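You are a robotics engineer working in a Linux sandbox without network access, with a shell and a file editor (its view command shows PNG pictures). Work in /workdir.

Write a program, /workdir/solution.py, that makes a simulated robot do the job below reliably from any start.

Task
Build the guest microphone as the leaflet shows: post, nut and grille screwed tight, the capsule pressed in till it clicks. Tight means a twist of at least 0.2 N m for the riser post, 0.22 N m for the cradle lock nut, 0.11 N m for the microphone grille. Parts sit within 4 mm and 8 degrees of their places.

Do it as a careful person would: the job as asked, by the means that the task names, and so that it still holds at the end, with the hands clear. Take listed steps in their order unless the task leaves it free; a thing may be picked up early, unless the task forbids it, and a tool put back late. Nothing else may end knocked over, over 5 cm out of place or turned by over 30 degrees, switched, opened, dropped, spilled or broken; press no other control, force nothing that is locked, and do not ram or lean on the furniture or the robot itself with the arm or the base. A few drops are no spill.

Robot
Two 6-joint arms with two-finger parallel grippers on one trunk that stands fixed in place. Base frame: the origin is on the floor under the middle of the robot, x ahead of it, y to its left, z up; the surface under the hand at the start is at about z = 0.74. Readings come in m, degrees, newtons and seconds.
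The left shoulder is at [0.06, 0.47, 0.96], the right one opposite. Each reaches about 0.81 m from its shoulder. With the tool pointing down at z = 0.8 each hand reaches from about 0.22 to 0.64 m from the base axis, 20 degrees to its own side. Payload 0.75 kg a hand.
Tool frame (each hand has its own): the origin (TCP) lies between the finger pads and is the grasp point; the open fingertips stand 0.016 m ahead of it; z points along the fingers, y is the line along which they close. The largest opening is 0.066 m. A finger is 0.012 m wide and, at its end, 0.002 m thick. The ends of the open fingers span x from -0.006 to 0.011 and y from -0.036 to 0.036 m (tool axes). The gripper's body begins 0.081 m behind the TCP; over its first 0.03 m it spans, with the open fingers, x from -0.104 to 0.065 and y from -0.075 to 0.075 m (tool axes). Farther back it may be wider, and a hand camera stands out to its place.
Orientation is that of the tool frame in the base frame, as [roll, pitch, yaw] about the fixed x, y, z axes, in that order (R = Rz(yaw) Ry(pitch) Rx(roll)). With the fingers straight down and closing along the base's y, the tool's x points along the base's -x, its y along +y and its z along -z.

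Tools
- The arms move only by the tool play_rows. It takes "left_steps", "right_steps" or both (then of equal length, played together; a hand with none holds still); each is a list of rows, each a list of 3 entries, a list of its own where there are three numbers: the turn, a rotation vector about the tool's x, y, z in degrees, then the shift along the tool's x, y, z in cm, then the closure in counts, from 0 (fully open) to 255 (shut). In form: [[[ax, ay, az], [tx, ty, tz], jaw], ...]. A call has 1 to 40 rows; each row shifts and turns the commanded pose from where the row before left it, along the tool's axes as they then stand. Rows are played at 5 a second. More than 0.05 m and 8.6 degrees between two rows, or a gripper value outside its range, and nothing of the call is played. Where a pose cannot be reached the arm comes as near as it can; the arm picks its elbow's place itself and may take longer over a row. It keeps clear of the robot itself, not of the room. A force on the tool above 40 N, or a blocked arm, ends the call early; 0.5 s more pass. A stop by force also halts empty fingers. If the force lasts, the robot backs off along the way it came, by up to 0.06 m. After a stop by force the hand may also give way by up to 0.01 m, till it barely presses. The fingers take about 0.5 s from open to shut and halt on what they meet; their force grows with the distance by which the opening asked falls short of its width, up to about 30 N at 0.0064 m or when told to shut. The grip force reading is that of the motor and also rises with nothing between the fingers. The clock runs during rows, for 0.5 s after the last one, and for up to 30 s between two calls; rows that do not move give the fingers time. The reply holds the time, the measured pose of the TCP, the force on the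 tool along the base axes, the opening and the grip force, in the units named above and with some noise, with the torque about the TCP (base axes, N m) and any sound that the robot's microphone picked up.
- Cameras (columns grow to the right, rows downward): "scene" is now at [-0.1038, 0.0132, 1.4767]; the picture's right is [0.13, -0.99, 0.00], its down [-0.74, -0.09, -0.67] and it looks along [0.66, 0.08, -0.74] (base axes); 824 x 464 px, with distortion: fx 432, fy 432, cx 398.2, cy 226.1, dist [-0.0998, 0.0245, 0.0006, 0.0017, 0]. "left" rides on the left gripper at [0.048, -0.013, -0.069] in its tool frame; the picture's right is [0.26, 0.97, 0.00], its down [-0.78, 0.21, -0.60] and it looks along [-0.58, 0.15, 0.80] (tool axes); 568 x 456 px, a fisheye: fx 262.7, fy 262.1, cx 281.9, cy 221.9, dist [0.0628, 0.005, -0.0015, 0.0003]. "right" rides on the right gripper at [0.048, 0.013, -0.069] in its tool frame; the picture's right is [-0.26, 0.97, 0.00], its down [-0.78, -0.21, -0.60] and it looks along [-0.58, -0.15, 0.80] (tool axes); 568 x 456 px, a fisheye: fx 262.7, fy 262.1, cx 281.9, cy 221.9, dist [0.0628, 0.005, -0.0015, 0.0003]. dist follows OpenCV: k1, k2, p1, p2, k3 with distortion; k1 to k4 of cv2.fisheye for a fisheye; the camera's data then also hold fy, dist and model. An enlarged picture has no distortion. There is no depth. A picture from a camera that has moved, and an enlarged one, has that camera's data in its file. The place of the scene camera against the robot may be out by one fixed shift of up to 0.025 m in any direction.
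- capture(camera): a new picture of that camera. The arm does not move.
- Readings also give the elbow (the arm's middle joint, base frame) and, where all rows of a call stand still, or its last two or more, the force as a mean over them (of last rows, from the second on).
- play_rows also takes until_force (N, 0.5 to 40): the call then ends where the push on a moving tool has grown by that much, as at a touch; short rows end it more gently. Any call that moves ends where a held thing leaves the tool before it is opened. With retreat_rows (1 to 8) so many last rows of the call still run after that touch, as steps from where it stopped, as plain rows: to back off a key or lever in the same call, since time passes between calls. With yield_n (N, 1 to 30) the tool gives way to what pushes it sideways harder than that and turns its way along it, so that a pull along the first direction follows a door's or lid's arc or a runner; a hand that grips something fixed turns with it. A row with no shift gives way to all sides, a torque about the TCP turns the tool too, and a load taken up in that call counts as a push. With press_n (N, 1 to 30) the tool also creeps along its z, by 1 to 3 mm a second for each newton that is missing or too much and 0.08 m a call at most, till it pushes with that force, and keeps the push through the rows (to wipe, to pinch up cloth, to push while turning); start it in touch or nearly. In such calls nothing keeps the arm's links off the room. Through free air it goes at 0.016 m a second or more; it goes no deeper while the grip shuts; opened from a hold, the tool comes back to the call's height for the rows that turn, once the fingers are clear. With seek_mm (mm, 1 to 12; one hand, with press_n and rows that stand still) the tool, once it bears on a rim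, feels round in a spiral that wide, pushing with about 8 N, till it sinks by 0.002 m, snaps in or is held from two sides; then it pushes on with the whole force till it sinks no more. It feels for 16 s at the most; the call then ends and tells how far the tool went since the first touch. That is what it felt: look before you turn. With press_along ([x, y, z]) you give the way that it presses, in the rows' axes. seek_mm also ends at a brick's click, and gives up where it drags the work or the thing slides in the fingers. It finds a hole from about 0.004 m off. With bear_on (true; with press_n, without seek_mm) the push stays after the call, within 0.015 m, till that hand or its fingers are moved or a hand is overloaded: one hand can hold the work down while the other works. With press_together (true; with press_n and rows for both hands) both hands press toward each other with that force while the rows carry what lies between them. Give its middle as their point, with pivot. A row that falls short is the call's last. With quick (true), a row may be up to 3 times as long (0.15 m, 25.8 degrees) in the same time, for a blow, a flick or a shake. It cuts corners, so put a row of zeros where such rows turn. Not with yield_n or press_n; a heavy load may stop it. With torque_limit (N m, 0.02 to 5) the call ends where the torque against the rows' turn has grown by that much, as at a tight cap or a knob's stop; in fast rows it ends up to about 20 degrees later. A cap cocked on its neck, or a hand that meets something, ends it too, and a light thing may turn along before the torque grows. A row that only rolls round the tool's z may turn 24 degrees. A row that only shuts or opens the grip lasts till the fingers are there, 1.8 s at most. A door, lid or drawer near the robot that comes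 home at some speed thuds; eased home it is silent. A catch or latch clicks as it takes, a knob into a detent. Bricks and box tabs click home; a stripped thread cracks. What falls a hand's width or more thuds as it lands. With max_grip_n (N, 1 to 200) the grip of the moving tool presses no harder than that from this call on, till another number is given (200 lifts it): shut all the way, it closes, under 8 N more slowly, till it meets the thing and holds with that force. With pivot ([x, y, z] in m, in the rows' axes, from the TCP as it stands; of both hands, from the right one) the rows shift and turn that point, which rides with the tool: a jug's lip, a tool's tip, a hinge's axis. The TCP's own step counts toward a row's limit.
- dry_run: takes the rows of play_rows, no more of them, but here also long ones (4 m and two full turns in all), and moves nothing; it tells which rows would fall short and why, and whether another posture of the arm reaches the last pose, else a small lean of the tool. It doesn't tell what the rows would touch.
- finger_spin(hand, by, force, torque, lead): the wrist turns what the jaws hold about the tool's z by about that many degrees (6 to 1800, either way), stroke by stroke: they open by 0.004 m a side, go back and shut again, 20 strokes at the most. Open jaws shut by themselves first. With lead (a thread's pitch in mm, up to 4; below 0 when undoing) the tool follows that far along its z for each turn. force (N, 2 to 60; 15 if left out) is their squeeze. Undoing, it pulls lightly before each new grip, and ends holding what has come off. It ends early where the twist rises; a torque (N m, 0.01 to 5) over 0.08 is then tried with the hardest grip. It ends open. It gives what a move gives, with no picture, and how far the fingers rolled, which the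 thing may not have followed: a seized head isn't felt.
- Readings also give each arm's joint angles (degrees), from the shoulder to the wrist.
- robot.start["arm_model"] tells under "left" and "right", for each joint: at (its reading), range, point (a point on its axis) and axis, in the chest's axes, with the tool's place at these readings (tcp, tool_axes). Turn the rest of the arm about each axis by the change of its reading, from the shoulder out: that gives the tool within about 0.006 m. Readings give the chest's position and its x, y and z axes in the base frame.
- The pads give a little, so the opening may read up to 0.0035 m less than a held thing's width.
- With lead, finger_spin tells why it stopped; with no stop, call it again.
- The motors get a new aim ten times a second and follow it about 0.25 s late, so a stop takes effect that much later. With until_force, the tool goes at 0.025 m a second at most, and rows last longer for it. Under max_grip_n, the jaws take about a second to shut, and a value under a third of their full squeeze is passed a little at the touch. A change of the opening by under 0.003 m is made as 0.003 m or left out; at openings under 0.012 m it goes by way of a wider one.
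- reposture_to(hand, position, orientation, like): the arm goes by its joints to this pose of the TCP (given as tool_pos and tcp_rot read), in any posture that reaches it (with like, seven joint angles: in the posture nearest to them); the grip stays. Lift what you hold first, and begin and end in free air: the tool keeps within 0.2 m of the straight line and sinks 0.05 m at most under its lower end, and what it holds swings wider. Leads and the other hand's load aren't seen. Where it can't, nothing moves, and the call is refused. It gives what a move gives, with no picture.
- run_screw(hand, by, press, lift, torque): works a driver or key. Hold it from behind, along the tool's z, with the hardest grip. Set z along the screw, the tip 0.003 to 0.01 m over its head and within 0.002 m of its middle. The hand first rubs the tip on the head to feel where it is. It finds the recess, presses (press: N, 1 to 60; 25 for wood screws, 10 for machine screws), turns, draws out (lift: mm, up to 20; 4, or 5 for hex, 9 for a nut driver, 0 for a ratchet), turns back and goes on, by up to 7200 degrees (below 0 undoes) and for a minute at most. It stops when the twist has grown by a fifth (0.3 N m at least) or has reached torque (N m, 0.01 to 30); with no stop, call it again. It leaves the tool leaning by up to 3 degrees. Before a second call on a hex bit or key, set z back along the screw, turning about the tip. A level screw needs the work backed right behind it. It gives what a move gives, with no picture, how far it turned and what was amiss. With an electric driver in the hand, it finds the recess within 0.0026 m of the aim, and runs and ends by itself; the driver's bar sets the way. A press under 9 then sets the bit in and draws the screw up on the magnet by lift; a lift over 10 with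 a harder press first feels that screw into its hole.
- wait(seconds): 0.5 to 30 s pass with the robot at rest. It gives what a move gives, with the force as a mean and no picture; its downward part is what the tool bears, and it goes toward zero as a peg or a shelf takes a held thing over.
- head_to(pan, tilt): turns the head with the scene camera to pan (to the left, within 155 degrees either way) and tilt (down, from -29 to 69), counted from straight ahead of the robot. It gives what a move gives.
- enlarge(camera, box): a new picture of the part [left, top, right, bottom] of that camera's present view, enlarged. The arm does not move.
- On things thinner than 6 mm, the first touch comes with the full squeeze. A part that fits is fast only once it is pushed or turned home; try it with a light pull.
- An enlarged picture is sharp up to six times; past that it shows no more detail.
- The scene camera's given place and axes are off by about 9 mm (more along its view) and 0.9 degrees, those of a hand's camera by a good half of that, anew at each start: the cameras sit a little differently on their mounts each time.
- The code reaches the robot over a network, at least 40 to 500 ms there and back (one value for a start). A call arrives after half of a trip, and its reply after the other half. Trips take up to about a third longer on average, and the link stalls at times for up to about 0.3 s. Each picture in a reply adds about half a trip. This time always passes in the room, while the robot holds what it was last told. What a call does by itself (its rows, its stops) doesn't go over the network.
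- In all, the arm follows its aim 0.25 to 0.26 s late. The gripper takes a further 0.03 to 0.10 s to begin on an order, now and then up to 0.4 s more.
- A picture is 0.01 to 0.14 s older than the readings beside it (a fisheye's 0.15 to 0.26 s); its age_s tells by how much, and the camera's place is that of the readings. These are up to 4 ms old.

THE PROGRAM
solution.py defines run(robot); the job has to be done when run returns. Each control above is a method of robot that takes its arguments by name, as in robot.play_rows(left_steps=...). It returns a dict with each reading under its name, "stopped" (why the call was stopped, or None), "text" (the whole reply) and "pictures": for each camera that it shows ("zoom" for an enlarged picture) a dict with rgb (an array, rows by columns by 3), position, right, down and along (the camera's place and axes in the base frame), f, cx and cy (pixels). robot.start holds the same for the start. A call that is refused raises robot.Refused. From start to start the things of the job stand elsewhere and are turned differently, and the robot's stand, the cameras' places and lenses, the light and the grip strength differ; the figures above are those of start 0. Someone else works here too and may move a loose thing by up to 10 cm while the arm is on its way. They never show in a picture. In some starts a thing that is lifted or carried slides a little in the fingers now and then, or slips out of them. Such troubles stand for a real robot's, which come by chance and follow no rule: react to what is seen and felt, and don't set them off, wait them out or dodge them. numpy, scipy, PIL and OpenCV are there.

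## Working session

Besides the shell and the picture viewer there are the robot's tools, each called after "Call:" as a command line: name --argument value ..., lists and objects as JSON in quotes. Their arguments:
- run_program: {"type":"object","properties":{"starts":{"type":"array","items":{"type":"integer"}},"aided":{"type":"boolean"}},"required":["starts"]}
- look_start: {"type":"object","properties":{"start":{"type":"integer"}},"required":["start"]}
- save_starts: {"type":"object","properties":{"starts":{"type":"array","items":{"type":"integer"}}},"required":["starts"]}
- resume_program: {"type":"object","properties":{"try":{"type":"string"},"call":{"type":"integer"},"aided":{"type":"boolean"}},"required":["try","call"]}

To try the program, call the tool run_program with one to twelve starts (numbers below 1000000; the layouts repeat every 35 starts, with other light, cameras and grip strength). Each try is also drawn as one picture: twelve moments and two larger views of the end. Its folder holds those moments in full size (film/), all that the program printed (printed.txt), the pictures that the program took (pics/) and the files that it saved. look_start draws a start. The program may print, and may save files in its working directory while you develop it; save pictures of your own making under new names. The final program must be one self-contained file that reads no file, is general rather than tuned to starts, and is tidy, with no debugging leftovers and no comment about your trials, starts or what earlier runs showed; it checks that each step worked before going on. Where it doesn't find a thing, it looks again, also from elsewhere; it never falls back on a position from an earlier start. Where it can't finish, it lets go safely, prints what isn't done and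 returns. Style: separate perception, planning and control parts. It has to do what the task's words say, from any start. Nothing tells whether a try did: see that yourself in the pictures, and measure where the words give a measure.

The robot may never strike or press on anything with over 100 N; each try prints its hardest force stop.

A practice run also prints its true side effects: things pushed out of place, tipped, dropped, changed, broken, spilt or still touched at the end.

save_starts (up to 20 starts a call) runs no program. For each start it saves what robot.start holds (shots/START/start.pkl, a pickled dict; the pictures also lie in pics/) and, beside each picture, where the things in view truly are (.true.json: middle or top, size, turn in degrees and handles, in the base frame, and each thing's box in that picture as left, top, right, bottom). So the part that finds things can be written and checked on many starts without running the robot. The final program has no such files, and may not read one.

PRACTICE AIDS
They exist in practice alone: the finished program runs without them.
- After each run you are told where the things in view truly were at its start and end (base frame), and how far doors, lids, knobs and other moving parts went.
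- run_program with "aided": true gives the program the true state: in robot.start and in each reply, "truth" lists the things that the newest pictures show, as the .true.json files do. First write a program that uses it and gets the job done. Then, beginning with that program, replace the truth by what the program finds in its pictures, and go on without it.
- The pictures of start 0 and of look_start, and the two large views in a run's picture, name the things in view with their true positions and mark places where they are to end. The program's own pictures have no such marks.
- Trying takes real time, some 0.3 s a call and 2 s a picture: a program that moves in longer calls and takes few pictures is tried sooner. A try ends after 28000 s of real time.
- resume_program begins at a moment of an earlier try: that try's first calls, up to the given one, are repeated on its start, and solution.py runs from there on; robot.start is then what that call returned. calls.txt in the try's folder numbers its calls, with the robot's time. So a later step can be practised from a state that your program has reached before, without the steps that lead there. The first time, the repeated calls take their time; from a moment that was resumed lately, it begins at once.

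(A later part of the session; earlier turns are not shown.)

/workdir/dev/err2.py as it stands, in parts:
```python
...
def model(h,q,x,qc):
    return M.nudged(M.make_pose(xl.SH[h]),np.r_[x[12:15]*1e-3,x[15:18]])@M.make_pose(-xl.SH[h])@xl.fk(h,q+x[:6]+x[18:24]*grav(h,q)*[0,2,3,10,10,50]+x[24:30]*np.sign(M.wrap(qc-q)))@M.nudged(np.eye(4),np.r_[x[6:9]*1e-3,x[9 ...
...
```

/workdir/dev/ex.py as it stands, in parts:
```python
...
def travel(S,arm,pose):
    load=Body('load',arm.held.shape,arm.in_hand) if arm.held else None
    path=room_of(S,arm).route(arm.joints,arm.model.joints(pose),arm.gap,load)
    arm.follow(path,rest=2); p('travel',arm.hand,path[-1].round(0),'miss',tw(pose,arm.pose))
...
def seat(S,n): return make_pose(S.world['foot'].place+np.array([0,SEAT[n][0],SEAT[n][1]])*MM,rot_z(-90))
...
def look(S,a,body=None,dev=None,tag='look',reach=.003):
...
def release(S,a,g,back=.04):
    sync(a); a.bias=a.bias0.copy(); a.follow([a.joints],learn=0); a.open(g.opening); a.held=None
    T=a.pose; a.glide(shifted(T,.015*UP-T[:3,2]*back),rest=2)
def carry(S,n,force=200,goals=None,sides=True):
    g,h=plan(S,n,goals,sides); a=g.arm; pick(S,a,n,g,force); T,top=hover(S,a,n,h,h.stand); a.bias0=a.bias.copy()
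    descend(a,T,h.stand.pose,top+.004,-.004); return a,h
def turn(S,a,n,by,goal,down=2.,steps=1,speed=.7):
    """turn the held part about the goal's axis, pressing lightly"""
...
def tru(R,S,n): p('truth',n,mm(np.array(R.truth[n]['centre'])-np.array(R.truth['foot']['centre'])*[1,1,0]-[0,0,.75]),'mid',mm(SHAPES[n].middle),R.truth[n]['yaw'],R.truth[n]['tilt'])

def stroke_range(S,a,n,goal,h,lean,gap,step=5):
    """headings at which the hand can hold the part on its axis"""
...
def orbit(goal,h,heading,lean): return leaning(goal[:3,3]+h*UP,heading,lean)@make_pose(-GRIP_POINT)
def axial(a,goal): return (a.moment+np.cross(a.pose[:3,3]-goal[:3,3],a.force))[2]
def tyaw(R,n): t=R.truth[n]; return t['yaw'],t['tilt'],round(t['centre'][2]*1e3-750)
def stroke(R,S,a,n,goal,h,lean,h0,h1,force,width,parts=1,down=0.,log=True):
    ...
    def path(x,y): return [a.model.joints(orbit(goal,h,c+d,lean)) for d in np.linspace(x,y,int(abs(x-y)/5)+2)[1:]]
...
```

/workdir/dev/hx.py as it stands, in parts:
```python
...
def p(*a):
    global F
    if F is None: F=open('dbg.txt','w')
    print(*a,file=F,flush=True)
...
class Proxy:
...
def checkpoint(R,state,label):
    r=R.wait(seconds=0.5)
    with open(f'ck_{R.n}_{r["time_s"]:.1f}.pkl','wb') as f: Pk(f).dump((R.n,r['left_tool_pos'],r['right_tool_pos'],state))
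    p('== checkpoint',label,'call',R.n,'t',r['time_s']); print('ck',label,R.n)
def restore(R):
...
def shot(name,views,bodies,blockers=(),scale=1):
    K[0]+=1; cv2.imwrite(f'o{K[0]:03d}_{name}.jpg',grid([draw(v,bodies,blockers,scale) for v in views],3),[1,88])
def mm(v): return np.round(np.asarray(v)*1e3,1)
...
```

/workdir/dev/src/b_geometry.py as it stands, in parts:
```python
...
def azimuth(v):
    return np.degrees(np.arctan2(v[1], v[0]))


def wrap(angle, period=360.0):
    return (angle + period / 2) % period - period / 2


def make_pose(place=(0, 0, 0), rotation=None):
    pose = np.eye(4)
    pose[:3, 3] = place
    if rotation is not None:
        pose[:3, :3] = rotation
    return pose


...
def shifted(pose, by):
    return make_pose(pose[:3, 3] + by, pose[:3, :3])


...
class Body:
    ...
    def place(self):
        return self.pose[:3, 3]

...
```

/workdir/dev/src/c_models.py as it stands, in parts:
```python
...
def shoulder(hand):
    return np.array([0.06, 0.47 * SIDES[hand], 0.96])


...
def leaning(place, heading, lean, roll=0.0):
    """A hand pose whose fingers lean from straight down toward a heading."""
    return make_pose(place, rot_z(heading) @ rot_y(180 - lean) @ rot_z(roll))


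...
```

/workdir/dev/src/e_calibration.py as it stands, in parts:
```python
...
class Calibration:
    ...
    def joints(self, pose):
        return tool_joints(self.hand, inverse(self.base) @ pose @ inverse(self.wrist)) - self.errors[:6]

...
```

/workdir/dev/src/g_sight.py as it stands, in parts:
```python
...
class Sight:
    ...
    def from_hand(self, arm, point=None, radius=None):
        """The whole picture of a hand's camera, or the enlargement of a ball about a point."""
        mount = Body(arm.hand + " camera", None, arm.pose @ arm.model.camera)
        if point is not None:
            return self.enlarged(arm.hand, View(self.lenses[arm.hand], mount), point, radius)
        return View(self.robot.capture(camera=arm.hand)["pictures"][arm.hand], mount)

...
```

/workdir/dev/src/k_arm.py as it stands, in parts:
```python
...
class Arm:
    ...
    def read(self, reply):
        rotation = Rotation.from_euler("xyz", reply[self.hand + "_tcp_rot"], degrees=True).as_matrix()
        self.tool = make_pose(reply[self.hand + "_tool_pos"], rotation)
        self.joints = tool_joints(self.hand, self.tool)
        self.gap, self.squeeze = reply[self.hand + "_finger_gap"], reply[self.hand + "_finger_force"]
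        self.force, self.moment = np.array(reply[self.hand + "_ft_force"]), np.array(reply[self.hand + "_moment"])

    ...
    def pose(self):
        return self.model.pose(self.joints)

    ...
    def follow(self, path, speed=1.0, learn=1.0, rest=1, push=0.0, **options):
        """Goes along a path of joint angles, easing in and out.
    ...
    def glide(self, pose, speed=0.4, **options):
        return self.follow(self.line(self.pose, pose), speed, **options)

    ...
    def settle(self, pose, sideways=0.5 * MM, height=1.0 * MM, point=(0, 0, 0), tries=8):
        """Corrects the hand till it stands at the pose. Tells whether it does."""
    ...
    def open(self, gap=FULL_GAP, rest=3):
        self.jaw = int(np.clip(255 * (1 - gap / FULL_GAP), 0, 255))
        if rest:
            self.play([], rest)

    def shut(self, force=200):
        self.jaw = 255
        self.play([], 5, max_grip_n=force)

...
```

Call:
resume_program --try "015_start1" --call 207 --aided true

```text
start 1: the program ran to its end; ended at 433 s after 63 calls; force stops 0; side effects: none; picture: runs/016_start1/film.png
truly, at the start (base frame, m): red damping washer middle [0.437, 0.155, 0.754], turned -72.0 degrees; grey shock cradle middle [0.385, 0.301, 0.759], turned -90.0 degrees; red cradle bush middle [0.575, 0.292, 0.762], turned -12.0 degrees; microphone barrel middle [0.505, -0.136, 0.809], turned -90.0 degrees; teal station flag middle [0.351, -0.199, 0.766], turned 57.0 degrees; yellow marker ring middle [0.358, -0.409, 0.755], turned -116.0 degrees; foam windscreen middle [0.644, 0.12, 0.772], turned -108.0 degrees; riser post middle [0.573, 0.202, 0.761], turned -12.0 degrees; cradle lock nut middle [0.453, 0.212, 0.756], turned -151.0 degrees; microphone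 capsule middle [0.396, -0.055, 0.762], turned -3.0 degrees; microphone grille middle [0.481, -0.363, 0.774], turned -2.0 degrees; beige parts board middle [0.465, -0.015, 0.76], turned -90.0 degrees; cast microphone foot middle [0.505, -0.015, 0.772], turned -90.0 degrees
truly, at the end (base frame, m): red damping washer middle [0.506, -0.015, 0.778], turned -7.0 degrees; grey shock cradle middle [0.385, 0.301, 0.759], turned -90.0 degrees; red cradle bush middle [0.575, 0.292, 0.762], turned -12.0 degrees; microphone barrel middle [0.505, -0.136, 0.809], turned -90.0 degrees; teal station flag middle [0.351, -0.199, 0.766], turned 57.0 degrees; yellow marker ring middle [0.358, -0.409, 0.755], turned -116.0 degrees; foam windscreen middle [0.644, 0.12, 0.772], turned -108.0 degrees; riser post middle [0.505, -0.015, 0.826], turned 31.0 degrees; cradle lock nut middle [0.453, 0.212, 0.756], turned -151.0 degrees; microphone capsule middle [0.396, -0.055, 0.762], turned -3.0 degrees; microphone grille middle [0.481, -0.363, 0.774], turned -2.0 degrees; cast microphone foot middle [0.505, -0.015, 0.772], turned -90.0 degrees; beige parts board middle [0.465, -0.015, 0.76], turned -90.0 degrees
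ck screw 219
ck screw8 270
```

```bash
cd /workdir; d=$(ls -d runs/* | tail -1); echo $d; cat $d/dbg.txt; tail -5 $d/printed.txt
```

```text
runs/016_start1
restored /workdir/runs/015_start1/ck_207_294.1.pkl 5.7697486947007475
turn yaw -88.2 part [-0.5  0.6  6.7] tilt 0.8 lag [-0.27 -0.57 -0.3  -0.75  0.82  0.21] F [ 1.3 -4.2 -1.3] M [0.1  0.09 0.14] 0.0211
turn yaw -98.3 part [-0.4  0.3  6.3] tilt 0.7 lag [-0.19  0.05 -0.65 -0.28  0.91  0.25] F [-4.3  3.5  4.7] M [-0.1   0.08  0.11] 0.0211
turn yaw -108.6 part [-0.2  0.4  6.6] tilt 1.0 lag [-0.18  0.1  -0.46 -0.35  0.86  0.51] F [-0.7 -1.1  3.6] M [-0.15  0.04  0.16] 0.0211
locate 0.64 [ 0.44  0.61  0.01  0.1  -0.01 -0.03]
   post 0.69 [-0.1  0.6 -0.6] tilt 1.0
truth post [ 0.  0. 78.] mid [ 0.   0.  40.5] 25.0 0
locate 0.57 [-0.38  0.1   0.02 -0.04  0.02  0.  ]
   post 0.76 [ 0.2 -0.6 -0. ] tilt 1.6
truth post [ 0.  0. 78.] mid [ 0.   0.  40.5] 25.0 0
travel left [-57.  52.  51.  31.  60. -69.] miss [-3.7   2.38  1.56  0.31  0.46  0.12]
locate 0.73 [ 0.13  0.14 -0.38 -0.01 -0.09 -0.02]
   post 0.8 [-0.4 -0.3 -0.1] tilt 0.5
== checkpoint screw call 219 t 314.9
stroke 0.00 gap 21.6 9.7 (25.0, 0, 78) | -0.05 Mt 0.06 F[ 5.4 -4.5 -2.9] e[-0.3  0.4 -2. ] 0.1 (-17.0, 0, 78) | 0.14 Mt -0.04 F[-5.3  4.3 -0.7] e[ 0.   1.6 -1.1] 0.2 (-59.0, 0, 78) -> (-59.0, 0, 78) -0.02 329.5
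stroke -0.05 gap 21.4 9.8 (-60.0, 0, 78) | -0.01 Mt 0.05 F[ 3.2 -3.5 -1. ] e[ 0.9 -0.8 -0.6] -0.2 (-105.0, 0, 78) | 0.06 Mt -0.01 F[-5.3  2.8 -2.6] e[-0.2 -1.1 -0.2] -0.3 (-149.0, 0, 78) -> (-149.0, 0, 78) 0.11 345.4
stroke -0.09 gap 21.4 9.8 (-150.0, 0, 78) | -0.02 Mt 0.04 F[ 2.4 -1.8  0.7] e[ 0.8 -0.9 -0.8] -0.2 (166.0, 0, 78) | 0.14 Mt -0.02 F[-5.4  4.  -0.5] e[ 0.1 -0.7 -0.2] -0.6 (120.0, 0, 77) -> (120.0, 0, 77) 0.04 359.1
stroke -0.06 gap 21.4 9.6 (121.0, 0, 77) | -0.01 Mt 0.06 F[ 1.5 -1.9 -0.6] e[ 1.  -0.8 -0.8] -0.2 (76.0, 0, 77) | 0.08 Mt -0.00 F[-4.   2.2 -2.3] e[-0.1 -0.8 -0.3] -0.3 (31.0, 0, 77) -> (31.0, 0, 77) 0.00 372.6
stroke -0.07 gap 21.4 9.5 (30.0, 0, 77) | 0.00 Mt -0.03 F[ 1.7 -2.5  0.8] e[ 0.9 -1.1 -0.9] 0.0 (-14.0, 0, 77) | 0.10 Mt 0.00 F[-3.8  2.2 -2.4] e[-0.1 -0.8 -0.3] -0.4 (-59.0, 0, 77) -> (-59.0, 0, 77) 0.04 386.2
stroke -0.08 gap 21.4 9.5 (-59.0, 0, 77) | -0.00 Mt 0.01 F[ 2.1 -2.4 -0.4] e[ 0.4 -0.3 -0.9] 0.0 (-104.0, 0, 77) | 0.13 Mt -0.03 F[-6.5  3.4 -0.1] e[ 0.2  0.1 -0.4] -0.2 (-149.0, 0, 76) -> (-149.0, 0, 76) 0.06 403.2
stroke -0.06 gap 21.4 10.0 (-150.0, 0, 76) | 0.02 Mt -0.02 F[ 0.8 -0.5  0.4] e[ 1.2 -1.2 -0.6] -0.2 (166.0, 0, 76) | 0.11 Mt -0.02 F[-3.1  0.5 -2.6] e[-0.  -1.4 -0.2] -0.4 (121.0, 0, 76) -> (121.0, 0, 76) 0.05 416.7
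stroke -0.04 gap 21.4 9.8 (121.0, 0, 76) | 0.03 Mt -0.05 F[-0.1  0.6 -1.6] e[ 0.4 -0.4  0.6] -0.2 (76.0, 0, 76) | 0.07 Mt -0.01 F[-2.5  0.9 -2.4] e[ 0.4 -0.3  0.5] -0.3 (31.0, 0, 76) -> (31.0, 0, 76) 0.08 431.5
locate 0.66 [-0.27  0.38  0.02  0.04  0.    0.15]
   post 0.72 [ 0.4  0.1 -2.5] tilt 0.5
233.87185907363892
== checkpoint screw8 call 270 t 432.8
ck screw 219
ck screw8 270
```

```bash
cd /workdir; cat > solution.py <<'E'
import sys; sys.path.insert(0,'/workdir/dev')
from ex import *
def run(robot):
    R=Proxy(robot); S=restore(R); W=S.world
    R.truth['foot']=dict(centre=[.505,-.015,0])
    n='post'; a=S.arms['left']; goal=seat(S,n); t0=time.time(); h=.04
    for i in range(16):
        y=tyaw(R,n)[0]
        stroke(R,S,a,n,goal,h,35,50,-50,8,.022,1)
        if abs(wrap(tyaw(R,n)[0]-y))<70: break
    look(S,a,W[n],tag='end'); p(time.time()-t0);checkpoint(R,S,'snug')
    for f in (8,12,16,22,200):
        stroke(R,S,a,n,goal,h,35,30,-30,f,.022,4)
    look(S,a,W[n],tag='end')
E
```

```text
(no output)
```

Call:
resume_program --try "016_start1" --call 270 --aided true

```text
start 1: the program ran to its end; ended at 618 s after 79 calls; force stops 0; side effects: none; picture: runs/017_start1/film.png
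truly, at the start (base frame, m): red damping washer middle [0.437, 0.155, 0.754], turned -72.0 degrees; grey shock cradle middle [0.385, 0.301, 0.759], turned -90.0 degrees; red cradle bush middle [0.575, 0.292, 0.762], turned -12.0 degrees; microphone barrel middle [0.505, -0.136, 0.809], turned -90.0 degrees; teal station flag middle [0.351, -0.199, 0.766], turned 57.0 degrees; yellow marker ring middle [0.358, -0.409, 0.755], turned -116.0 degrees; foam windscreen middle [0.644, 0.12, 0.772], turned -108.0 degrees; riser post middle [0.573, 0.202, 0.761], turned -12.0 degrees; cradle lock nut middle [0.453, 0.212, 0.756], turned -151.0 degrees; microphone capsule middle [0.396, -0.055, 0.762], turned -3.0 degrees; microphone grille middle [0.481, -0.363, 0.774], turned -2.0 degrees; beige parts board middle [0.465, -0.015, 0.76], turned -90.0 degrees; cast microphone foot middle [0.505, -0.015, 0.772], turned -90.0 degrees
truly, at the end (base frame, m): red damping washer middle [0.506, -0.016, 0.778], turned -9.0 degrees; grey shock cradle middle [0.385, 0.301, 0.759], turned -90.0 degrees; red cradle bush middle [0.575, 0.292, 0.762], turned -12.0 degrees; microphone barrel middle [0.505, -0.136, 0.809], turned -90.0 degrees; teal station flag middle [0.351, -0.199, 0.766], turned 57.0 degrees; yellow marker ring middle [0.358, -0.409, 0.755], turned -116.0 degrees; foam windscreen middle [0.644, 0.12, 0.772], turned -108.0 degrees; riser post middle [0.505, -0.015, 0.823], turned 54.0 degrees; cradle lock nut middle [0.453, 0.212, 0.756], turned -151.0 degrees; microphone capsule middle [0.396, -0.055, 0.762], turned -3.0 degrees; microphone grille middle [0.481, -0.363, 0.774], turned -2.0 degrees; cast microphone foot middle [0.505, -0.015, 0.772], turned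 -90.0 degrees; beige parts board middle [0.465, -0.015, 0.76], turned -90.0 degrees
ck snug 312
```

```bash
cd /workdir; d=$(ls -d runs/* | tail -1); echo $d; cat $d/dbg.txt; tail -5 $d/printed.txt
```

```text
runs/017_start1
restored /workdir/runs/016_start1/ck_270_432.8.pkl 0.22360679774995976
stroke -0.07 gap 21.4 9.0 (32.0, 0, 76) | 0.09 Mt -0.04 F[-2.1  0.3 -2.3] e[-0.1 -1.4 -0.8] -0.1 (-64.0, 0, 76) -> (-64.0, 0, 76) 0.07 446.7
stroke -0.08 gap 21.6 9.6 (-65.0, 0, 76) | 0.06 Mt -0.02 F[-1.3  0.7  0.4] e[-0.2 -2.1 -0.6] -0.2 (-153.0, 0, 75) -> (-153.0, 0, 75) 0.07 459.5
stroke -0.11 gap 21.6 9.5 (-153.0, 0, 75) | 0.09 Mt 0.01 F[-6.2  4.7 -0.2] e[ 0.3  0.5 -1.2] 0.1 (112.0, 0, 75) -> (112.0, 0, 75) 0.08 473.5
stroke -0.09 gap 21.6 9.1 (110.0, 0, 75) | 0.09 Mt -0.02 F[-2.6  0.6 -5.1] e[ 0.2 -0.6 -1.6] -0.3 (4.0, 0, 75) -> (4.0, 0, 75) 0.08 486.1
stroke 0.01 gap 21.6 9.4 (4.0, 0, 75) | 0.10 Mt -0.02 F[-4.2  1.   0. ] e[ 0.5  1.8 -0.9] 0.2 (-87.0, 0, 74) -> (-87.0, 0, 74) 0.09 502.4
stroke -0.01 gap 21.6 9.1 (-87.0, 0, 74) | 0.12 Mt -0.01 F[-6.6  4.6  1.1] e[ 0.4  0.7 -3. ] -0.3 (176.0, 0, 74) -> (176.0, 0, 74) 0.03 517.6
stroke -0.06 gap 21.6 8.9 (175.0, 0, 74) | 0.09 Mt 0.01 F[-6.6  3.6 -0.8] e[ 0.3 -1.1 -0.3] 0.2 (74.0, 0, 73) -> (74.0, 0, 73) 0.09 531.4
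stroke -0.02 gap 21.6 9.2 (73.0, 0, 73) | 0.16 Mt -0.03 F[-6.6  4.4 -0.1] e[0.5 0.3 0.1] 0.2 (60.0, 0, 73) -> (60.0, 0, 73) -0.05 544.4
locate 0.68 [-0.19  0.31  0.13  0.02  0.01  0.08]
   post 0.79 [ 0.1  0.2 -2.3] tilt 0.1
172.51545000076294
== checkpoint snug call 312 t 545.8
stroke -0.09 gap 21.6 5.9 (60.0, 0, 73) | 0.09 Mt -0.01 F[ 3.8 -4.9  0.2] e[ 1.4 -0.9 -0.9] 0.6 (60.0, 0, 73) | 0.03 Mt -0.02 F[ 4.1 -5.5 -0.1] e[ 1.3 -1.  -1.5] 0.6 (59.0, 0, 73) | 0.08 Mt -0.02 F[-5.2  4.3  0. ] e[ 0.1  0.4 -1.3] 0.2 (59.0, 0, 73) | 0.13 Mt -0.01 F[-5.4  3.4  0.1] e[ 0.4 -0.8 -1.3] 0.0 (59.0, 0, 73) -> (59.0, 0, 73) 0.05 560.5
stroke -0.10 gap 21.4 9.9 (59.0, 0, 73) | 0.08 Mt -0.01 F[ 4.4 -6.2 -0.6] e[ 2.4 -1.3 -0.3] 0.5 (59.0, 0, 73) | 0.07 Mt -0.03 F[ 1.5 -2.8 -2.3] e[ 1.2 -1.2 -0.6] 0.3 (59.0, 0, 73) | 0.06 Mt -0.02 F[-3.3  3.2  0.2] e[ 0.6 -0.5 -0.2] 0.5 (59.0, 0, 73) | 0.16 Mt -0.08 F[-3.3  2.9  0.1] e[ 0.3 -0.3 -0.4] 0.5 (59.0, 0, 73) -> (59.0, 0, 73) 0.05 574.9
stroke -0.06 gap 21.4 16.8 (59.0, 0, 73) | 0.13 Mt -0.03 F[ 3.8 -3.3 -0.8] e[ 1.4 -1.  -0.5] 0.7 (58.0, 0, 73) | 0.10 Mt -0.05 F[ 4.9 -5.6 -2. ] e[ 1.5 -1.2 -0.5] 0.6 (58.0, 0, 73) | 0.09 Mt 0.03 F[-2.1  1.5 -2.9] e[ 0.3  0.2 -0.3] 0.1 (58.0, 0, 73) | 0.14 Mt -0.07 F[-3.1  2.6 -1.8] e[ 0.1  0.  -0.3] 0.4 (57.0, 0, 73) -> (57.0, 0, 73) 0.05 590.4
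stroke -0.01 gap 21.1 19.2 (57.0, 0, 73) | 0.18 Mt -0.08 F[ 4.  -5.  -0.8] e[ 1.7 -1.  -0.5] 0.6 (57.0, 0, 73) | 0.22 Mt -0.15 F[ 4.5 -4.1 -1.5] e[ 1.4 -1.2 -0.5] 0.7 (57.0, 0, 73) | 0.14 Mt -0.01 F[-5.1  3.9 -1.6] e[ 0.1  0.6 -0.5] -0.1 (56.0, 0, 73) | 0.18 Mt -0.13 F[-3.7  3.5 -0.2] e[ 0.1  0.3 -0.3] 0.4 (56.0, 0, 73) -> (56.0, 0, 73) 0.08 604.3
stroke -0.05 gap 21.1 32.9 (56.0, 0, 73) | 0.21 Mt -0.11 F[ 0.7 -1.9  1.5] e[ 1.8 -1.1  0.9] 0.9 (56.0, 0, 73) | 0.13 Mt -0.12 F[ 2.7 -2.8 -3. ] e[ 1.9 -1.9  1.2] 1.1 (56.0, 0, 73) | -0.04 Mt -0.03 F[-1.6  2.1 -0.4] e[ 1.1 -1.7  1.2] 0.2 (55.0, 0, 73) | 0.26 Mt -0.14 F[-2.6  1.7 -0.3] e[ 0.8 -2.5  1.1] 0.8 (54.0, 0, 73) -> (54.0, 0, 73) -0.07 618.3
locate 0.72 [ 0.01  0.23 -0.04  0.09  0.14  0.05]
   post 0.78 [-0.2 -0.2 -0.1] tilt 0.3
ck snug 312
```

```bash
cd /workdir; cat > solution.py <<'E'
import sys; sys.path.insert(0,'/workdir/dev')
from ex import *
import ex
def run(robot):
    R=Proxy(robot); S=restore(R); W=S.world
    R.truth['foot']=dict(centre=[.505,-.015,0])
    n='post'; a=S.arms['left']; goal=seat(S,n); t0=time.time(); h=.04
    for z,h in ((10,.03),(4,.03),(0,.03),(-6,.03),(0,.046)):
        ex.GRIP_POINT=np.array([0,0,z*MM]); p('depth',z,h)
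        stroke(R,S,a,n,goal,h,35,20,-20,200,.022,4)
    a.glide(shifted(a.pose,.07*UP)); travel(S,a,leaning([.30,.42,1.07],0,0))
    a=S.arms['right']; c=azimuth(goal[:3,3]-shoulder(a.hand)); ex.GRIP_POINT=np.array([0,0,0*MM]); h=.035
    T=orbit(goal,h,c,18); a.open(.04); travel(S,a,shifted(T,.07*UP)); look(S,a,W[n],tag='pre'); a.glide(T); a.settle(T); look(S,a,W[n],tag='pre')
    checkpoint(R,S,'right')
    stroke(R,S,a,n,goal,h,18,15,-15,200,.022,4); a.glide(T); a.settle(T)
    r=R.finger_spin(hand='right',by=20,torque=.3,lead=1.25); p(r['text'][:900]); p(tyaw(R,n))
E
```

```text
(no output)
```

Call:
resume_program --try "017_start1" --call 312 --aided true

```text
start 1: the program ran to its end; ended at 663 s after 70 calls; force stops 0; side effects: none; picture: runs/018_start1/film.png
truly, at the start (base frame, m): red damping washer middle [0.437, 0.155, 0.754], turned -72.0 degrees; grey shock cradle middle [0.385, 0.301, 0.759], turned -90.0 degrees; red cradle bush middle [0.575, 0.292, 0.762], turned -12.0 degrees; microphone barrel middle [0.505, -0.136, 0.809], turned -90.0 degrees; teal station flag middle [0.351, -0.199, 0.766], turned 57.0 degrees; yellow marker ring middle [0.358, -0.409, 0.755], turned -116.0 degrees; foam windscreen middle [0.644, 0.12, 0.772], turned -108.0 degrees; riser post middle [0.573, 0.202, 0.761], turned -12.0 degrees; cradle lock nut middle [0.453, 0.212, 0.756], turned -151.0 degrees; microphone capsule middle [0.396, -0.055, 0.762], turned -3.0 degrees; microphone grille middle [0.481, -0.363, 0.774], turned -2.0 degrees; beige parts board middle [0.465, -0.015, 0.76], turned -90.0 degrees; cast microphone foot middle [0.505, -0.015, 0.772], turned -90.0 degrees
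truly, at the end (base frame, m): red damping washer middle [0.502, -0.014, 0.778], turned -11.0 degrees; grey shock cradle middle [0.385, 0.301, 0.759], turned -90.0 degrees; red cradle bush middle [0.575, 0.292, 0.762], turned -12.0 degrees; microphone barrel middle [0.505, -0.136, 0.809], turned -90.0 degrees; teal station flag middle [0.351, -0.199, 0.766], turned 57.0 degrees; yellow marker ring middle [0.358, -0.409, 0.755], turned -116.0 degrees; foam windscreen middle [0.644, 0.12, 0.772], turned -108.0 degrees; riser post middle [0.501, -0.013, 0.823], turned 50.0 degrees; cradle lock nut middle [0.453, 0.212, 0.756], turned -151.0 degrees; microphone capsule middle [0.396, -0.055, 0.762], turned -3.0 degrees; microphone grille middle [0.481, -0.363, 0.774], turned -2.0 degrees; cast microphone foot middle [0.501, -0.013, 0.772], turned -93.0 degrees; beige parts board middle [0.465, -0.015, 0.76], turned -90.0 degrees
ck right 371
```

```bash
cd /workdir; d=$(ls -d runs/* | tail -1); echo $d; cat $d/dbg.txt; tail -5 $d/printed.txt
```

```text
runs/018_start1
restored /workdir/runs/017_start1/ck_312_545.8.pkl 0.10000000000000026
depth 10 0.03
stroke -0.03 gap 21.1 32.8 (60.0, 0, 73) | 0.10 Mt -0.00 F[ 3.  -2.7  0.2] e[ 1.6 -1.1 -0.2] 0.5 (59.0, 0, 73) | 0.13 Mt -0.07 F[ 5.6 -6.8 -1.2] e[ 1.8 -1.7 -0.6] 0.7 (56.0, 0, 73) | 0.23 Mt -0.09 F[-4.3  3.9 -0.3] e[ 1.  -1.  -0.1] 0.1 (55.0, 0, 73) | 0.15 Mt -0.12 F[-3.7  3.9 -0.3] e[ 0.4 -0.5 -0.3] 0.7 (55.0, 0, 73) -> (55.0, 0, 73) 0.04 560.1
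depth 4 0.03
stroke 0.02 gap 21.1 32.7 (55.0, 0, 73) | 0.10 Mt 0.00 F[ 4.  -5.6 -2.1] e[ 0.8 -0.5  0.1] 0.1 (55.0, 0, 73) | 0.13 Mt -0.06 F[ 1.3 -2.3 -4. ] e[ 0.6 -0.3  0.1] 0.5 (55.0, 0, 73) | 0.19 Mt -0.10 F[-3.8  2.5  1. ] e[-0.2  0.6  0.1] 0.7 (54.0, 0, 73) | 0.20 Mt -0.11 F[-5.8  5.2  2.7] e[-0.2  1.4  0.3] 0.4 (54.0, 0, 73) -> (54.0, 0, 73) -0.01 576.0
depth 0 0.03
stroke 0.04 gap 21.1 33.2 (54.0, 0, 73) | 0.16 Mt -0.08 F[ 7.6 -7.8 -1.2] e[ 0.5 -0.  -2.4] 0.8 (54.0, 0, 73) | 0.08 Mt -0.07 F[ 8.  -8.1 -1.5] e[ 0.3 -0.  -1.9] 0.7 (54.0, 0, 73) | 0.20 Mt -0.19 F[-0.8  0.2 -0.1] e[-0.7  1.6 -1.7] 1.1 (53.0, 0, 73) | 0.19 Mt -0.08 F[-3.7  3.4  0.1] e[-0.6  1.6 -1.9] 0.4 (53.0, 0, 73) -> (53.0, 0, 73) -0.04 592.0
depth -6 0.03
stroke 0.03 gap 20.9 32.9 (53.0, 0, 73) | 0.06 Mt 0.02 F[ 4.3 -4.9  0.8] e[ 1.5 -0.5  0.4] -0.1 (53.0, 0, 73) | 0.04 Mt -0.01 F[ 6.5 -7.9 -2.6] e[ 2.2 -2.2  0.5] 0.2 (53.0, 0, 73) | 0.17 Mt -0.10 F[ 0.   0.3 -0.9] e[ 1.1 -2.7  0.6] 0.1 (52.0, 0, 73) | 0.17 Mt -0.08 F[ 1.5 -3.8 -3.6] e[ 0.5 -4.   1. ] 0.3 (52.0, 0, 73) -> (52.0, 0, 73) 0.02 605.3
depth 0 0.046
stroke -0.03 gap 20.9 32.7 (52.0, 0, 73) | 0.05 Mt 0.01 F[ 2.8 -2.5  1.1] e[ 1.5 -1.1  1.3] -0.1 (52.0, 0, 73) | -0.03 Mt 0.01 F[ 7.9 -8.5  0.1] e[ 2.2 -2.6  1.2] 0.1 (52.0, 0, 73) | 0.04 Mt -0.00 F[-1.7  1.6 -0.8] e[ 0.  -4.2  1.4] -0.5 (51.0, 0, 73) | 0.21 Mt -0.12 F[ 0.  -2.  -2.5] e[-0.5 -6.1  1.4] 0.3 (50.0, 0, 73) -> (50.0, 0, 73) 0.02 617.7
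travel left [-10. -19. 107.  -2.  92. -13.] miss [-3.38 -4.3  12.1  -0.92 -2.47 -0.65]
travel right [46. 52. 40.  1. 67.  1.] miss [-4.26  6.09 -6.33 -1.    0.03  0.14]
locate 0.53 [ 1.65 -1.47 -0.24  0.13  0.11  0.14]
   post 0.76 [-2.7 -0.3 -1. ] tilt 0.2
locate 0.49 [ 0.05  0.23 -0.32  0.13 -0.02  0.03]
   post 0.8 [-0.5 -0.   0.5] tilt 0.8
== checkpoint right call 371 t 642.3
stroke -0.03 gap 21.1 33.1 (50.0, 0, 73) | 0.23 Mt -0.15 F[4.5 5.2 2. ] e[-1.9  3.1  0.7] 1.5 (50.0, 0, 73) | 0.08 Mt -0.07 F[4.  3.6 0.4] e[-1.6  2.7  0.7] 0.8 (50.0, 0, 73) | 0.13 Mt -0.12 F[ 2.7  1.4 -0.2] e[-1.6  2.5  1. ] 1.5 (50.0, 0, 73) | 0.26 Mt -0.24 F[-2.9 -4.   0.9] e[-2.   2.5  0.7] 2.0 (50.0, 0, 73) -> (50.0, 0, 73) 0.01 654.5
   # 382 finger_spin ['fingers rolled: 20.0', 'strokes: 1']
time_s: 662.9
left_tool_pos: [0.3079, 0.4135, 1.0822]
left_tcp_rot: [-177.4, 1.4, -178.0]
left_ft_force: [0.4, 0.6, 0.1]
left_mean force: [0.57, -0.16, 0.05]
left_moment: [0.0, 0.0, 0.06]
left_finger_gap: 0.0319
left_finger_force: 0.0
left_joint angles: [11.0, -21.0, 0.0, 107.1, 2.3, 92.0, 13.0]
left_elbow: [0.009, 0.4799, 1.261]
right_tool_pos: [0.5041, -0.0103, 0.8247]
right_tcp_rot: [172.4, 17.6, -155.6]
right_ft_force: [1.7, 1.3, -0.9]
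right_mean force: [0.46, 0.97, -1.83]
right_moment: [-0.05, -0.03, 0.02]
right_finger_gap: 0.0343
right_finger_force: 0.1
right_joint angles: [45.7, 55.7, 0.0, 47.1, 1.0, 58.2, 19.7]
right_elbow: [0.2559, -0.269, 1.08]
chest position: [-0.0001, -0.0001, 0.9599]
chest axes: [[1.0, 0.0, 0.0], [0.0, 1.0, 0.0], [0.0, 0.0, 1.0]]
head pan, tilt: [0.0, 49.9]
fingers rolled: 20.0
strokes: 1
(50.0, 0, 73)
ck right 371
```

```bash
cd /workdir; cat > solution.py <<'E'
import sys; sys.path.insert(0,'/workdir/dev')
from ex import *
import ex
def run(robot):
    R=Proxy(robot); S=restore(R); W=S.world
    n='post'; goal=make_pose(np.r_[W[n].place[:2],.7825]); a=S.arms['right']; c=azimuth(goal[:3,3]-shoulder(a.hand)); ex.GRIP_POINT=np.array([0,0,0*MM]); h=.035; lean=18
    def path(x,y): return [a.model.joints(orbit(goal,h,c+d,lean)) for d in np.linspace(x,y,int(abs(x-y)/5)+2)[1:]]
    for lim,sp in ((.2,.5),(.3,.5),(.4,.5),(.3,1.),(.5,1.)):
        a.follow(path(azimuth(a.pose[:3,2])-c,20)); a.settle(orbit(goal,h,c+20,lean),1*MM,1.5*MM,tries=3); a.shut()
        try: a.follow(path(20,-20),sp,learn=0,rest=0,torque_limit=lim)
        except Trouble as e: pass
        p(lim,sp,'at',round(azimuth(a.pose[:3,2])-c,1),round(axial(a,goal),2),round(a.moment@a.pose[:3,2],2),a.force,tyaw(R,n),tyaw(R,'foot'))
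        for i in range(2): a.read(R.wait(seconds=.5)); p('    ',round(azimuth(a.pose[:3,2])-c,1),round(axial(a,goal),2),round(a.moment@a.pose[:3,2],2))
        a.open(.034)
    a.follow(path(azimuth(a.pose[:3,2])-c,0)); a.settle(orbit(goal,h,c,lean),1*MM,1.5*MM,tries=3)
    for t in (.2,.35):
        r=R.finger_spin(hand='right',by=40,torque=t,lead=1.25); p(tyaw(R,n),tyaw(R,'foot'))
E
```

```text
(no output)
```

Call:
resume_program --try "018_start1" --call 371 --aided true

```text
start 1: the program ran to its end; ended at 731 s after 36 calls; force stops 0; side effects: none; picture: runs/019_start1/film.png
truly, at the start (base frame, m): red damping washer middle [0.437, 0.155, 0.754], turned -72.0 degrees; grey shock cradle middle [0.385, 0.301, 0.759], turned -90.0 degrees; red cradle bush middle [0.575, 0.292, 0.762], turned -12.0 degrees; microphone barrel middle [0.505, -0.136, 0.809], turned -90.0 degrees; teal station flag middle [0.351, -0.199, 0.766], turned 57.0 degrees; yellow marker ring middle [0.358, -0.409, 0.755], turned -116.0 degrees; foam windscreen middle [0.644, 0.12, 0.772], turned -108.0 degrees; riser post middle [0.573, 0.202, 0.761], turned -12.0 degrees; cradle lock nut middle [0.453, 0.212, 0.756], turned -151.0 degrees; microphone capsule middle [0.396, -0.055, 0.762], turned -3.0 degrees; microphone grille middle [0.481, -0.363, 0.774], turned -2.0 degrees; beige parts board middle [0.465, -0.015, 0.76], turned -90.0 degrees; cast microphone foot middle [0.505, -0.015, 0.772], turned -90.0 degrees
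truly, at the end (base frame, m): red damping washer middle [0.497, -0.017, 0.778], turned -10.0 degrees; grey shock cradle middle [0.385, 0.301, 0.759], turned -90.0 degrees; red cradle bush middle [0.575, 0.292, 0.762], turned -12.0 degrees; microphone barrel middle [0.505, -0.136, 0.809], turned -90.0 degrees; teal station flag middle [0.351, -0.199, 0.766], turned 57.0 degrees; yellow marker ring middle [0.358, -0.409, 0.755], turned -116.0 degrees; foam windscreen middle [0.644, 0.12, 0.772], turned -108.0 degrees; riser post middle [0.497, -0.017, 0.823], turned 50.0 degrees; cradle lock nut middle [0.453, 0.212, 0.756], turned -151.0 degrees; microphone capsule middle [0.396, -0.055, 0.762], turned -3.0 degrees; microphone grille middle [0.481, -0.363, 0.774], turned -2.0 degrees; cast microphone foot middle [0.497, -0.017, 0.772], turned -91.0 degrees; beige parts board middle [0.465, -0.015, 0.76], turned -90.0 degrees
```

```bash
cd /workdir; d=$(ls -d runs/* | tail -1); echo $d; cat $d/dbg.txt; tail -5 $d/printed.txt
```

```text
runs/019_start1
restored /workdir/runs/018_start1/ck_371_642.3.pkl 0.4242640687119316
   # 375 play_rows ['stopped in row 4 (right hand): the torque grew by the amount asked; the commanded pose is now the measured one']
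0.2 0.5 at 13.5 -0.14 0.11 [-2.4 -1.7 -3.9] (50.0, 0, 73) (-93.0, 0, 22)
     13.6 -0.13 0.12
     13.7 -0.1 0.1
0.3 0.5 at -19.3 0.26 -0.22 [-2.5 -3.1 -0.1] (50.0, 0, 73) (-93.0, 0, 22)
     -19.5 0.14 -0.12
     -19.9 0.16 -0.17
0.4 0.5 at -18.7 0.23 -0.21 [-5.5 -5.4  0.8] (50.0, 0, 73) (-93.0, 0, 22)
     -18.8 0.19 -0.18
     -18.8 0.15 -0.16
0.3 1.0 at -18.4 0.28 -0.24 [-2.4 -3.6  0.4] (49.0, 0, 73) (-93.0, 0, 22)
     -18.6 0.24 -0.22
     -18.6 0.2 -0.21
0.5 1.0 at -18.6 0.24 -0.19 [-2.9 -3.8 -0.3] (49.0, 0, 73) (-93.0, 0, 22)
     -18.8 0.23 -0.19
     -18.9 0.21 -0.2
   # 406 finger_spin ['fingers rolled: 8.0', 'strokes: 2', 'stopped: the twist at the wrist rose to the torque asked for']
(49.0, 0, 73) (-92.0, 0, 22)
   # 407 finger_spin ['fingers rolled: 25.0', 'strokes: 1', 'stopped: the grip shut on nothing']
(50.0, 0, 73) (-91.0, 0, 22)
```

```bash
cd /workdir
cat > solution.py <<'E'
import sys; sys.path.insert(0,'/workdir/dev')
from ex import *
import ex
def run(robot):
    R=Proxy(robot); S=restore(R); W=S.world
    n='post'; a=S.arms['left']; goal=seat(S,n)
    a.glide(shifted(a.pose,.07*UP)); W.built.append(n); W[n].pose=goal
    for n in ('cradle','nut'):
        a,h=carry(S,n); goal=h.stand.pose
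        if n=='nut': turn(S,a,n,-20,goal,steps=2)
        release(S,a,h); look(S,a,W[n],tag='after'); tru(R,S,n); p(mm(W[n].place-goal[:3,3])); W.built.append(n)
        v=S.from_hand(a,W[n].middle,.03); shot('zoom',[v],[W[n]])
        checkpoint(R,S,n)
    for a in S.arms.values():
        for lean in range(10,70,10): p(a.hand,lean,stroke_range(S,a,n,seat(S,n),.011,lean,.036))
E
```

```text
(no output)
```

Call:
resume_program --try "017_start1" --call 312 --aided true

```text
start 1: the program ran to its end; ended at 641 s after 68 calls; force stops 0; side effects: none; picture: runs/020_start1/film.png
truly, at the start (base frame, m): red damping washer middle [0.437, 0.155, 0.754], turned -72.0 degrees; grey shock cradle middle [0.385, 0.301, 0.759], turned -90.0 degrees; red cradle bush middle [0.575, 0.292, 0.762], turned -12.0 degrees; microphone barrel middle [0.505, -0.136, 0.809], turned -90.0 degrees; teal station flag middle [0.351, -0.199, 0.766], turned 57.0 degrees; yellow marker ring middle [0.358, -0.409, 0.755], turned -116.0 degrees; foam windscreen middle [0.644, 0.12, 0.772], turned -108.0 degrees; riser post middle [0.573, 0.202, 0.761], turned -12.0 degrees; cradle lock nut middle [0.453, 0.212, 0.756], turned -151.0 degrees; microphone capsule middle [0.396, -0.055, 0.762], turned -3.0 degrees; microphone grille middle [0.481, -0.363, 0.774], turned -2.0 degrees; beige parts board middle [0.465, -0.015, 0.76], turned -90.0 degrees; cast microphone foot middle [0.505, -0.015, 0.772], turned -90.0 degrees
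truly, at the end (base frame, m): red damping washer middle [0.506, -0.015, 0.778], turned -7.0 degrees; grey shock cradle middle [0.506, -0.019, 0.848], turned -90.0 degrees; red cradle bush middle [0.575, 0.292, 0.762], turned -12.0 degrees; microphone barrel middle [0.505, -0.136, 0.809], turned -90.0 degrees; teal station flag middle [0.351, -0.199, 0.766], turned 57.0 degrees; yellow marker ring middle [0.358, -0.409, 0.755], turned -116.0 degrees; foam windscreen middle [0.644, 0.12, 0.772], turned -108.0 degrees; riser post middle [0.505, -0.015, 0.823], turned 59.0 degrees; cradle lock nut middle [0.505, -0.015, 0.864], turned 119.0 degrees; microphone capsule middle [0.396, -0.055, 0.762], turned -3.0 degrees; microphone grille middle [0.481, -0.363, 0.774], turned -2.0 degrees; cast microphone foot middle [0.505, -0.015, 0.772], turned -90.0 degrees; beige parts board middle [0.465, -0.015, 0.76], turned -90.0 degrees
ck cradle 348
ck nut 380
```

```bash
cd /workdir; d=$(ls -d runs/* | tail -1); echo $d; cut -c1-150 $d/dbg.txt; tail -5 $d/printed.txt; ls $d
```

```text
runs/020_start1
restored /workdir/runs/017_start1/ck_312_545.8.pkl 0.10000000000000026
plan cradle left 0.4 final True [493.3 -12.3 838.5] [0. 0. 1.] cost 1.2 1.1 lean 45 cam 0.7 at [ 0.   0.  10.5] [ -39.   46.   69.  -47.   36. -116.]
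travel left [ -3.  21. 134. -84.  43. -37.] miss [13.8   1.76 14.06 -0.01 -2.51  1.01]
locate 0.78 [-0.41  0.37 -0.3  -0.11 -0.08  0.13]
   cradle 0.72 [0.  0.  0.1] tilt 0.0
at True [ 0.46 -0.82  0.13  0.    0.12 -0.24]
gap 0.0221 32.9 [ 0.25 -0.71  0.13  0.    0.12 -0.33]
locate 0.83 [-0.05  0.51 -0.21 -0.02  0.08 -0.07]
   cradle 0.83 [ 0.3 -0.8  0. ] tilt 0.3
gap 0.0216 in hand [ 0.03 -0.13  0.13 -3.97  0.25  4.4 ]
travel left [ -40.   41.   69.  -38.   35. -130.] miss [ -7.77  -0.35 -15.7    1.48   1.55  -0.92]
locate 0.76 [ 0.03 -0.1   0.35  0.02  0.01 -0.02]
   cradle 0.8 [ 0.1 -0.1  0.1] tilt 0.2
hover True part [-0.3  0.3 28. ] tilt 0.2 lag [-0.43 -0.32 -0.71 -1.25 -0.26  0.7 ] F [-1.   0.2  0.3] M [ 0.06  0.02 -0.05] 0.0216
to 26.0 part [ 0.8 -0.5 28.9] tilt 0.5 lag [-0.42 -0.09 -0.66 -1.19 -0.29  0.4 ] F [-0.3  0.3  1. ] M [ 0.07  0.07 -0.05] 0.0216
to 23.0 part [ 1.1 -0.5 25.3] tilt 0.5 lag [-0.41 -0.04 -0.4  -1.15 -0.1   0.25] F [-0.4  0.9  1.1] M [ 0.02  0.04 -0.03] 0.0216
to 20.0 part [-0.1  0.1 18.9] tilt 0.2 lag [-0.38 -0.19 -0.38 -1.16 -0.12  0.11] F [-1.9  1.  -1.1] M [-0.01 -0.08  0.09] 0.0216
to 17.0 part [ 0.1  0.6 16.2] tilt 0.2 lag [-0.38 -0.21 -0.3  -1.52 -0.27  0.73] F [0.5 0.3 0.4] M [ 0.    0.12 -0.08] 0.0216
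to 14.0 part [-0.3  0.6 13.5] tilt 0.4 lag [-0.34 -0.18 -0.22 -2.25 -0.41  1.64] F [0.  0.5 0.1] M [ 0.02  0.05 -0.06] 0.0216
to 11.0 part [-0.4 -0.3 11.5] tilt 0.0 lag [-0.23 -0.15 -0.22 -1.86 -0.44  1.15] F [-0.1 -0.2  0.2] M [ 0.05  0.03 -0.05] 0.0216
to 8.0 part [-0.3 -0.4  8.6] tilt 0.1 lag [-0.17 -0.1  -0.28 -1.76 -0.36  0.91] F [ 0.5 -0.8  1.8] M [ 0.07  0.08 -0.1 ] 0.0216
to 5.0 part [-0.2  0.3  4.4] tilt 0.1 lag [-0.2  -0.17 -0.23 -1.93 -0.5   1.01] F [-0.7  0.8  0.2] M [ 0.07  0.06 -0.08] 0.0216
to 2.0 part [0.4 0.4 2.8] tilt 0.1 lag [-0.29 -0.07 -0.26 -1.79 -0.49  0.88] F [0.3 0.2 0.2] M [ 0.06  0.02 -0.07] 0.0216
to -1.0 part [ 0.7 -0.1  0.8] tilt 0.3 lag [-0.42  0.02 -0.3  -1.53 -0.37  0.69] F [-0.4 -0.2  3. ] M [ 0.05  0.1  -0.04] 0.0216
to -4.0 part [ 1.1 -0.4  0.7] tilt 0.5 lag [-0.45  0.36 -0.32 -1.48 -0.31  0.72] F [-3.2  5.2  7.4] M [ 0.17  0.15 -0.1 ] 0.0216
locate 0.74 [-0.02  0.02  0.23  0.03  0.02 -0.02]
   cradle 0.78 [ 0.2 -0.3 -0.9] tilt 0.4
truth cradle [ 1. -5. 98.] mid [4.2 0.  9. ] -90.0 0
[ 1.3 -0.7 -0.2]
== checkpoint cradle call 348 t 596.6
plan nut left 1.4 final True [493.3 -12.3 849.5] [0. 0. 1.] cost 1.1 1.1 lean 35 cam -0.6 at [ 0.  0. 12.] [-48.  45.  63.   4.  38. -12.]
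travel left [ -46.   33.  102.   47.   49. -112.] miss [-0.1   1.76  4.56 -0.78  0.29  0.84]
locate 0.73 [-0.28  0.   -0.12  0.02 -0.02 -0.01]
   nut 0.83 [-0.1 -0.   0. ] tilt 0.0
at True [-0.37 -0.1   0.16 -0.    0.03 -0.31]
gap 0.0247 32.7 [-0.46 -0.18 -0.54  0.01  0.16 -0.15]
locate 0.7 [-0.13  0.19 -0.02 -0.04  0.06  0.04]
   nut 0.85 [-0.9 -0.7  0.9] tilt 1.2
gap 0.0247 in hand [-0.34 -0.2  -1.55  0.29  0.98 -0.39]
travel left [-48.  42.  62.   4.  40. -12.] miss [-3.56  0.18 -0.02  0.13  0.   -0.25]
locate 0.73 [-0.09 -0.17 -0.33 -0.03 -0.1   0.01]
   nut 0.8 [-0.1 -0.   0. ] tilt 0.2
hover False part [ 0.6  1.3 16.7] tilt 0.2 lag [-0.19 -2.32 -0.59 -1.11 -0.22  0.35] F [ 2.4 -2.  -2.8] M [-0.1   0.01  0.03] 0.0247
to 15.0 part [ 1.   0.4 16.7] tilt 0.3 lag [-0.3  -1.39 -0.36 -1.32 -0.24  0.75] F [ 2.7 -3.2  0.2] M [0.07 0.07 0.01] 0.0247
to 12.0 part [ 0.5 -0.1 16.7] tilt 0.4 lag [-0.35 -0.56 -0.3  -1.08 -0.33  0.35] F [ 0.6 -1.5  0.5] M [0.06 0.06 0.02] 0.0247
to 9.0 part [-0.2 -0.4 14.4] tilt 0.5 lag [-0.3  -0.15 -0.58 -1.03 -0.18  0.41] F [-0.5  0.8  0.9] M [-0.06 -0.05  0.02] 0.0247
to 6.0 part [-0.5 -0.1 11.6] tilt 0.3 lag [-0.26  0.15 -0.83 -0.93 -0.45  0.33] F [-0.9  0.7  1.9] M [ 0.07  0.1  -0.01] 0.0247
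to 3.0 part [-0.1 -0.3  8.3] tilt 0.2 lag [-0.24  0.3  -0.54 -0.78 -0.76  0.19] F [-5.2  5.2  6.8] M [0.21 0.17 0.03] 0.0247
turn yaw 128.0 part [-0.5  0.5  8.5] tilt 0.2 lag [-0.19 -0.75 -0.41 -0.91 -0.02  0.07] F [ 2.2 -3.5 -3.5] M [-0.15 -0.19 -0.01] 0.0247
turn yaw 118.7 part [-0.5  0.8  8.5] tilt 0.0 lag [ 0.01 -0.48 -1.02 -1.56  0.73  1.38] F [ 2.4 -4.2 -4.7] M [-0.13 -0.05  0.04] 0.0247
locate 0.73 [-0.12 -0.05  0.03 -0.01 -0.05 -0.05]
   nut 0.83 [ 0.3 -0.6 -0.5] tilt 1.2
truth nut [  0.   0. 114.] mid [0.  0.  6.5] 119.0 0
[-0.1  0.3  8. ]
== checkpoint nut call 380 t 640.9
left 10 [None, None]
left 20 [(-20, 20), (15, 25)]
left 30 [(-45, 50), (15, 50)]
left 40 [(-55, 55), (-55, -10)]
left 50 [(-55, -10), (-55, -10)]
left 60 [(-55, -10), (-55, -10)]
right 10 [None, None]
right 20 [None, None]
right 30 [(60, 60), (20, 65)]
right 40 [(15, 65), (10, 65)]
right 50 [(15, 35), (15, 25)]
right 60 [(10, 30), (-45, -30)]
ck cradle 348
ck nut 380
calls.txt
ck_348_596.6.pkl
ck_380_640.9.pkl
dbg.txt
film
film.png
o001_precradle.jpg
o002_heldcradle.jpg
o003_hovercradle.jpg
o004_after.jpg
o005_zoom.jpg
o006_prenut.jpg
o007_heldnut.jpg
o008_hovernut.jpg
o009_after.jpg
o010_zoom.jpg
pics
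printed.txt
solution.py
```

```bash
cd /workdir/runs/020_start1; python -c "
import cv2,numpy as np,glob
z=sorted(glob.glob('pics/*zoom*.png')); print(z)
l=[cv2.imread('o009_after.jpg')[:,:852],cv2.imread(z[-1]),cv2.imread(z[0])]
l=[cv2.resize(i,None,fx=560/i.shape[0],fy=560/i.shape[0],interpolation=cv2.INTER_AREA) for i in l]
cv2.imwrite('/workdir/dev/v/a.png',np.hstack(l))"
```

```text
['pics/401_zoom.png', 'pics/435_zoom.png']
```

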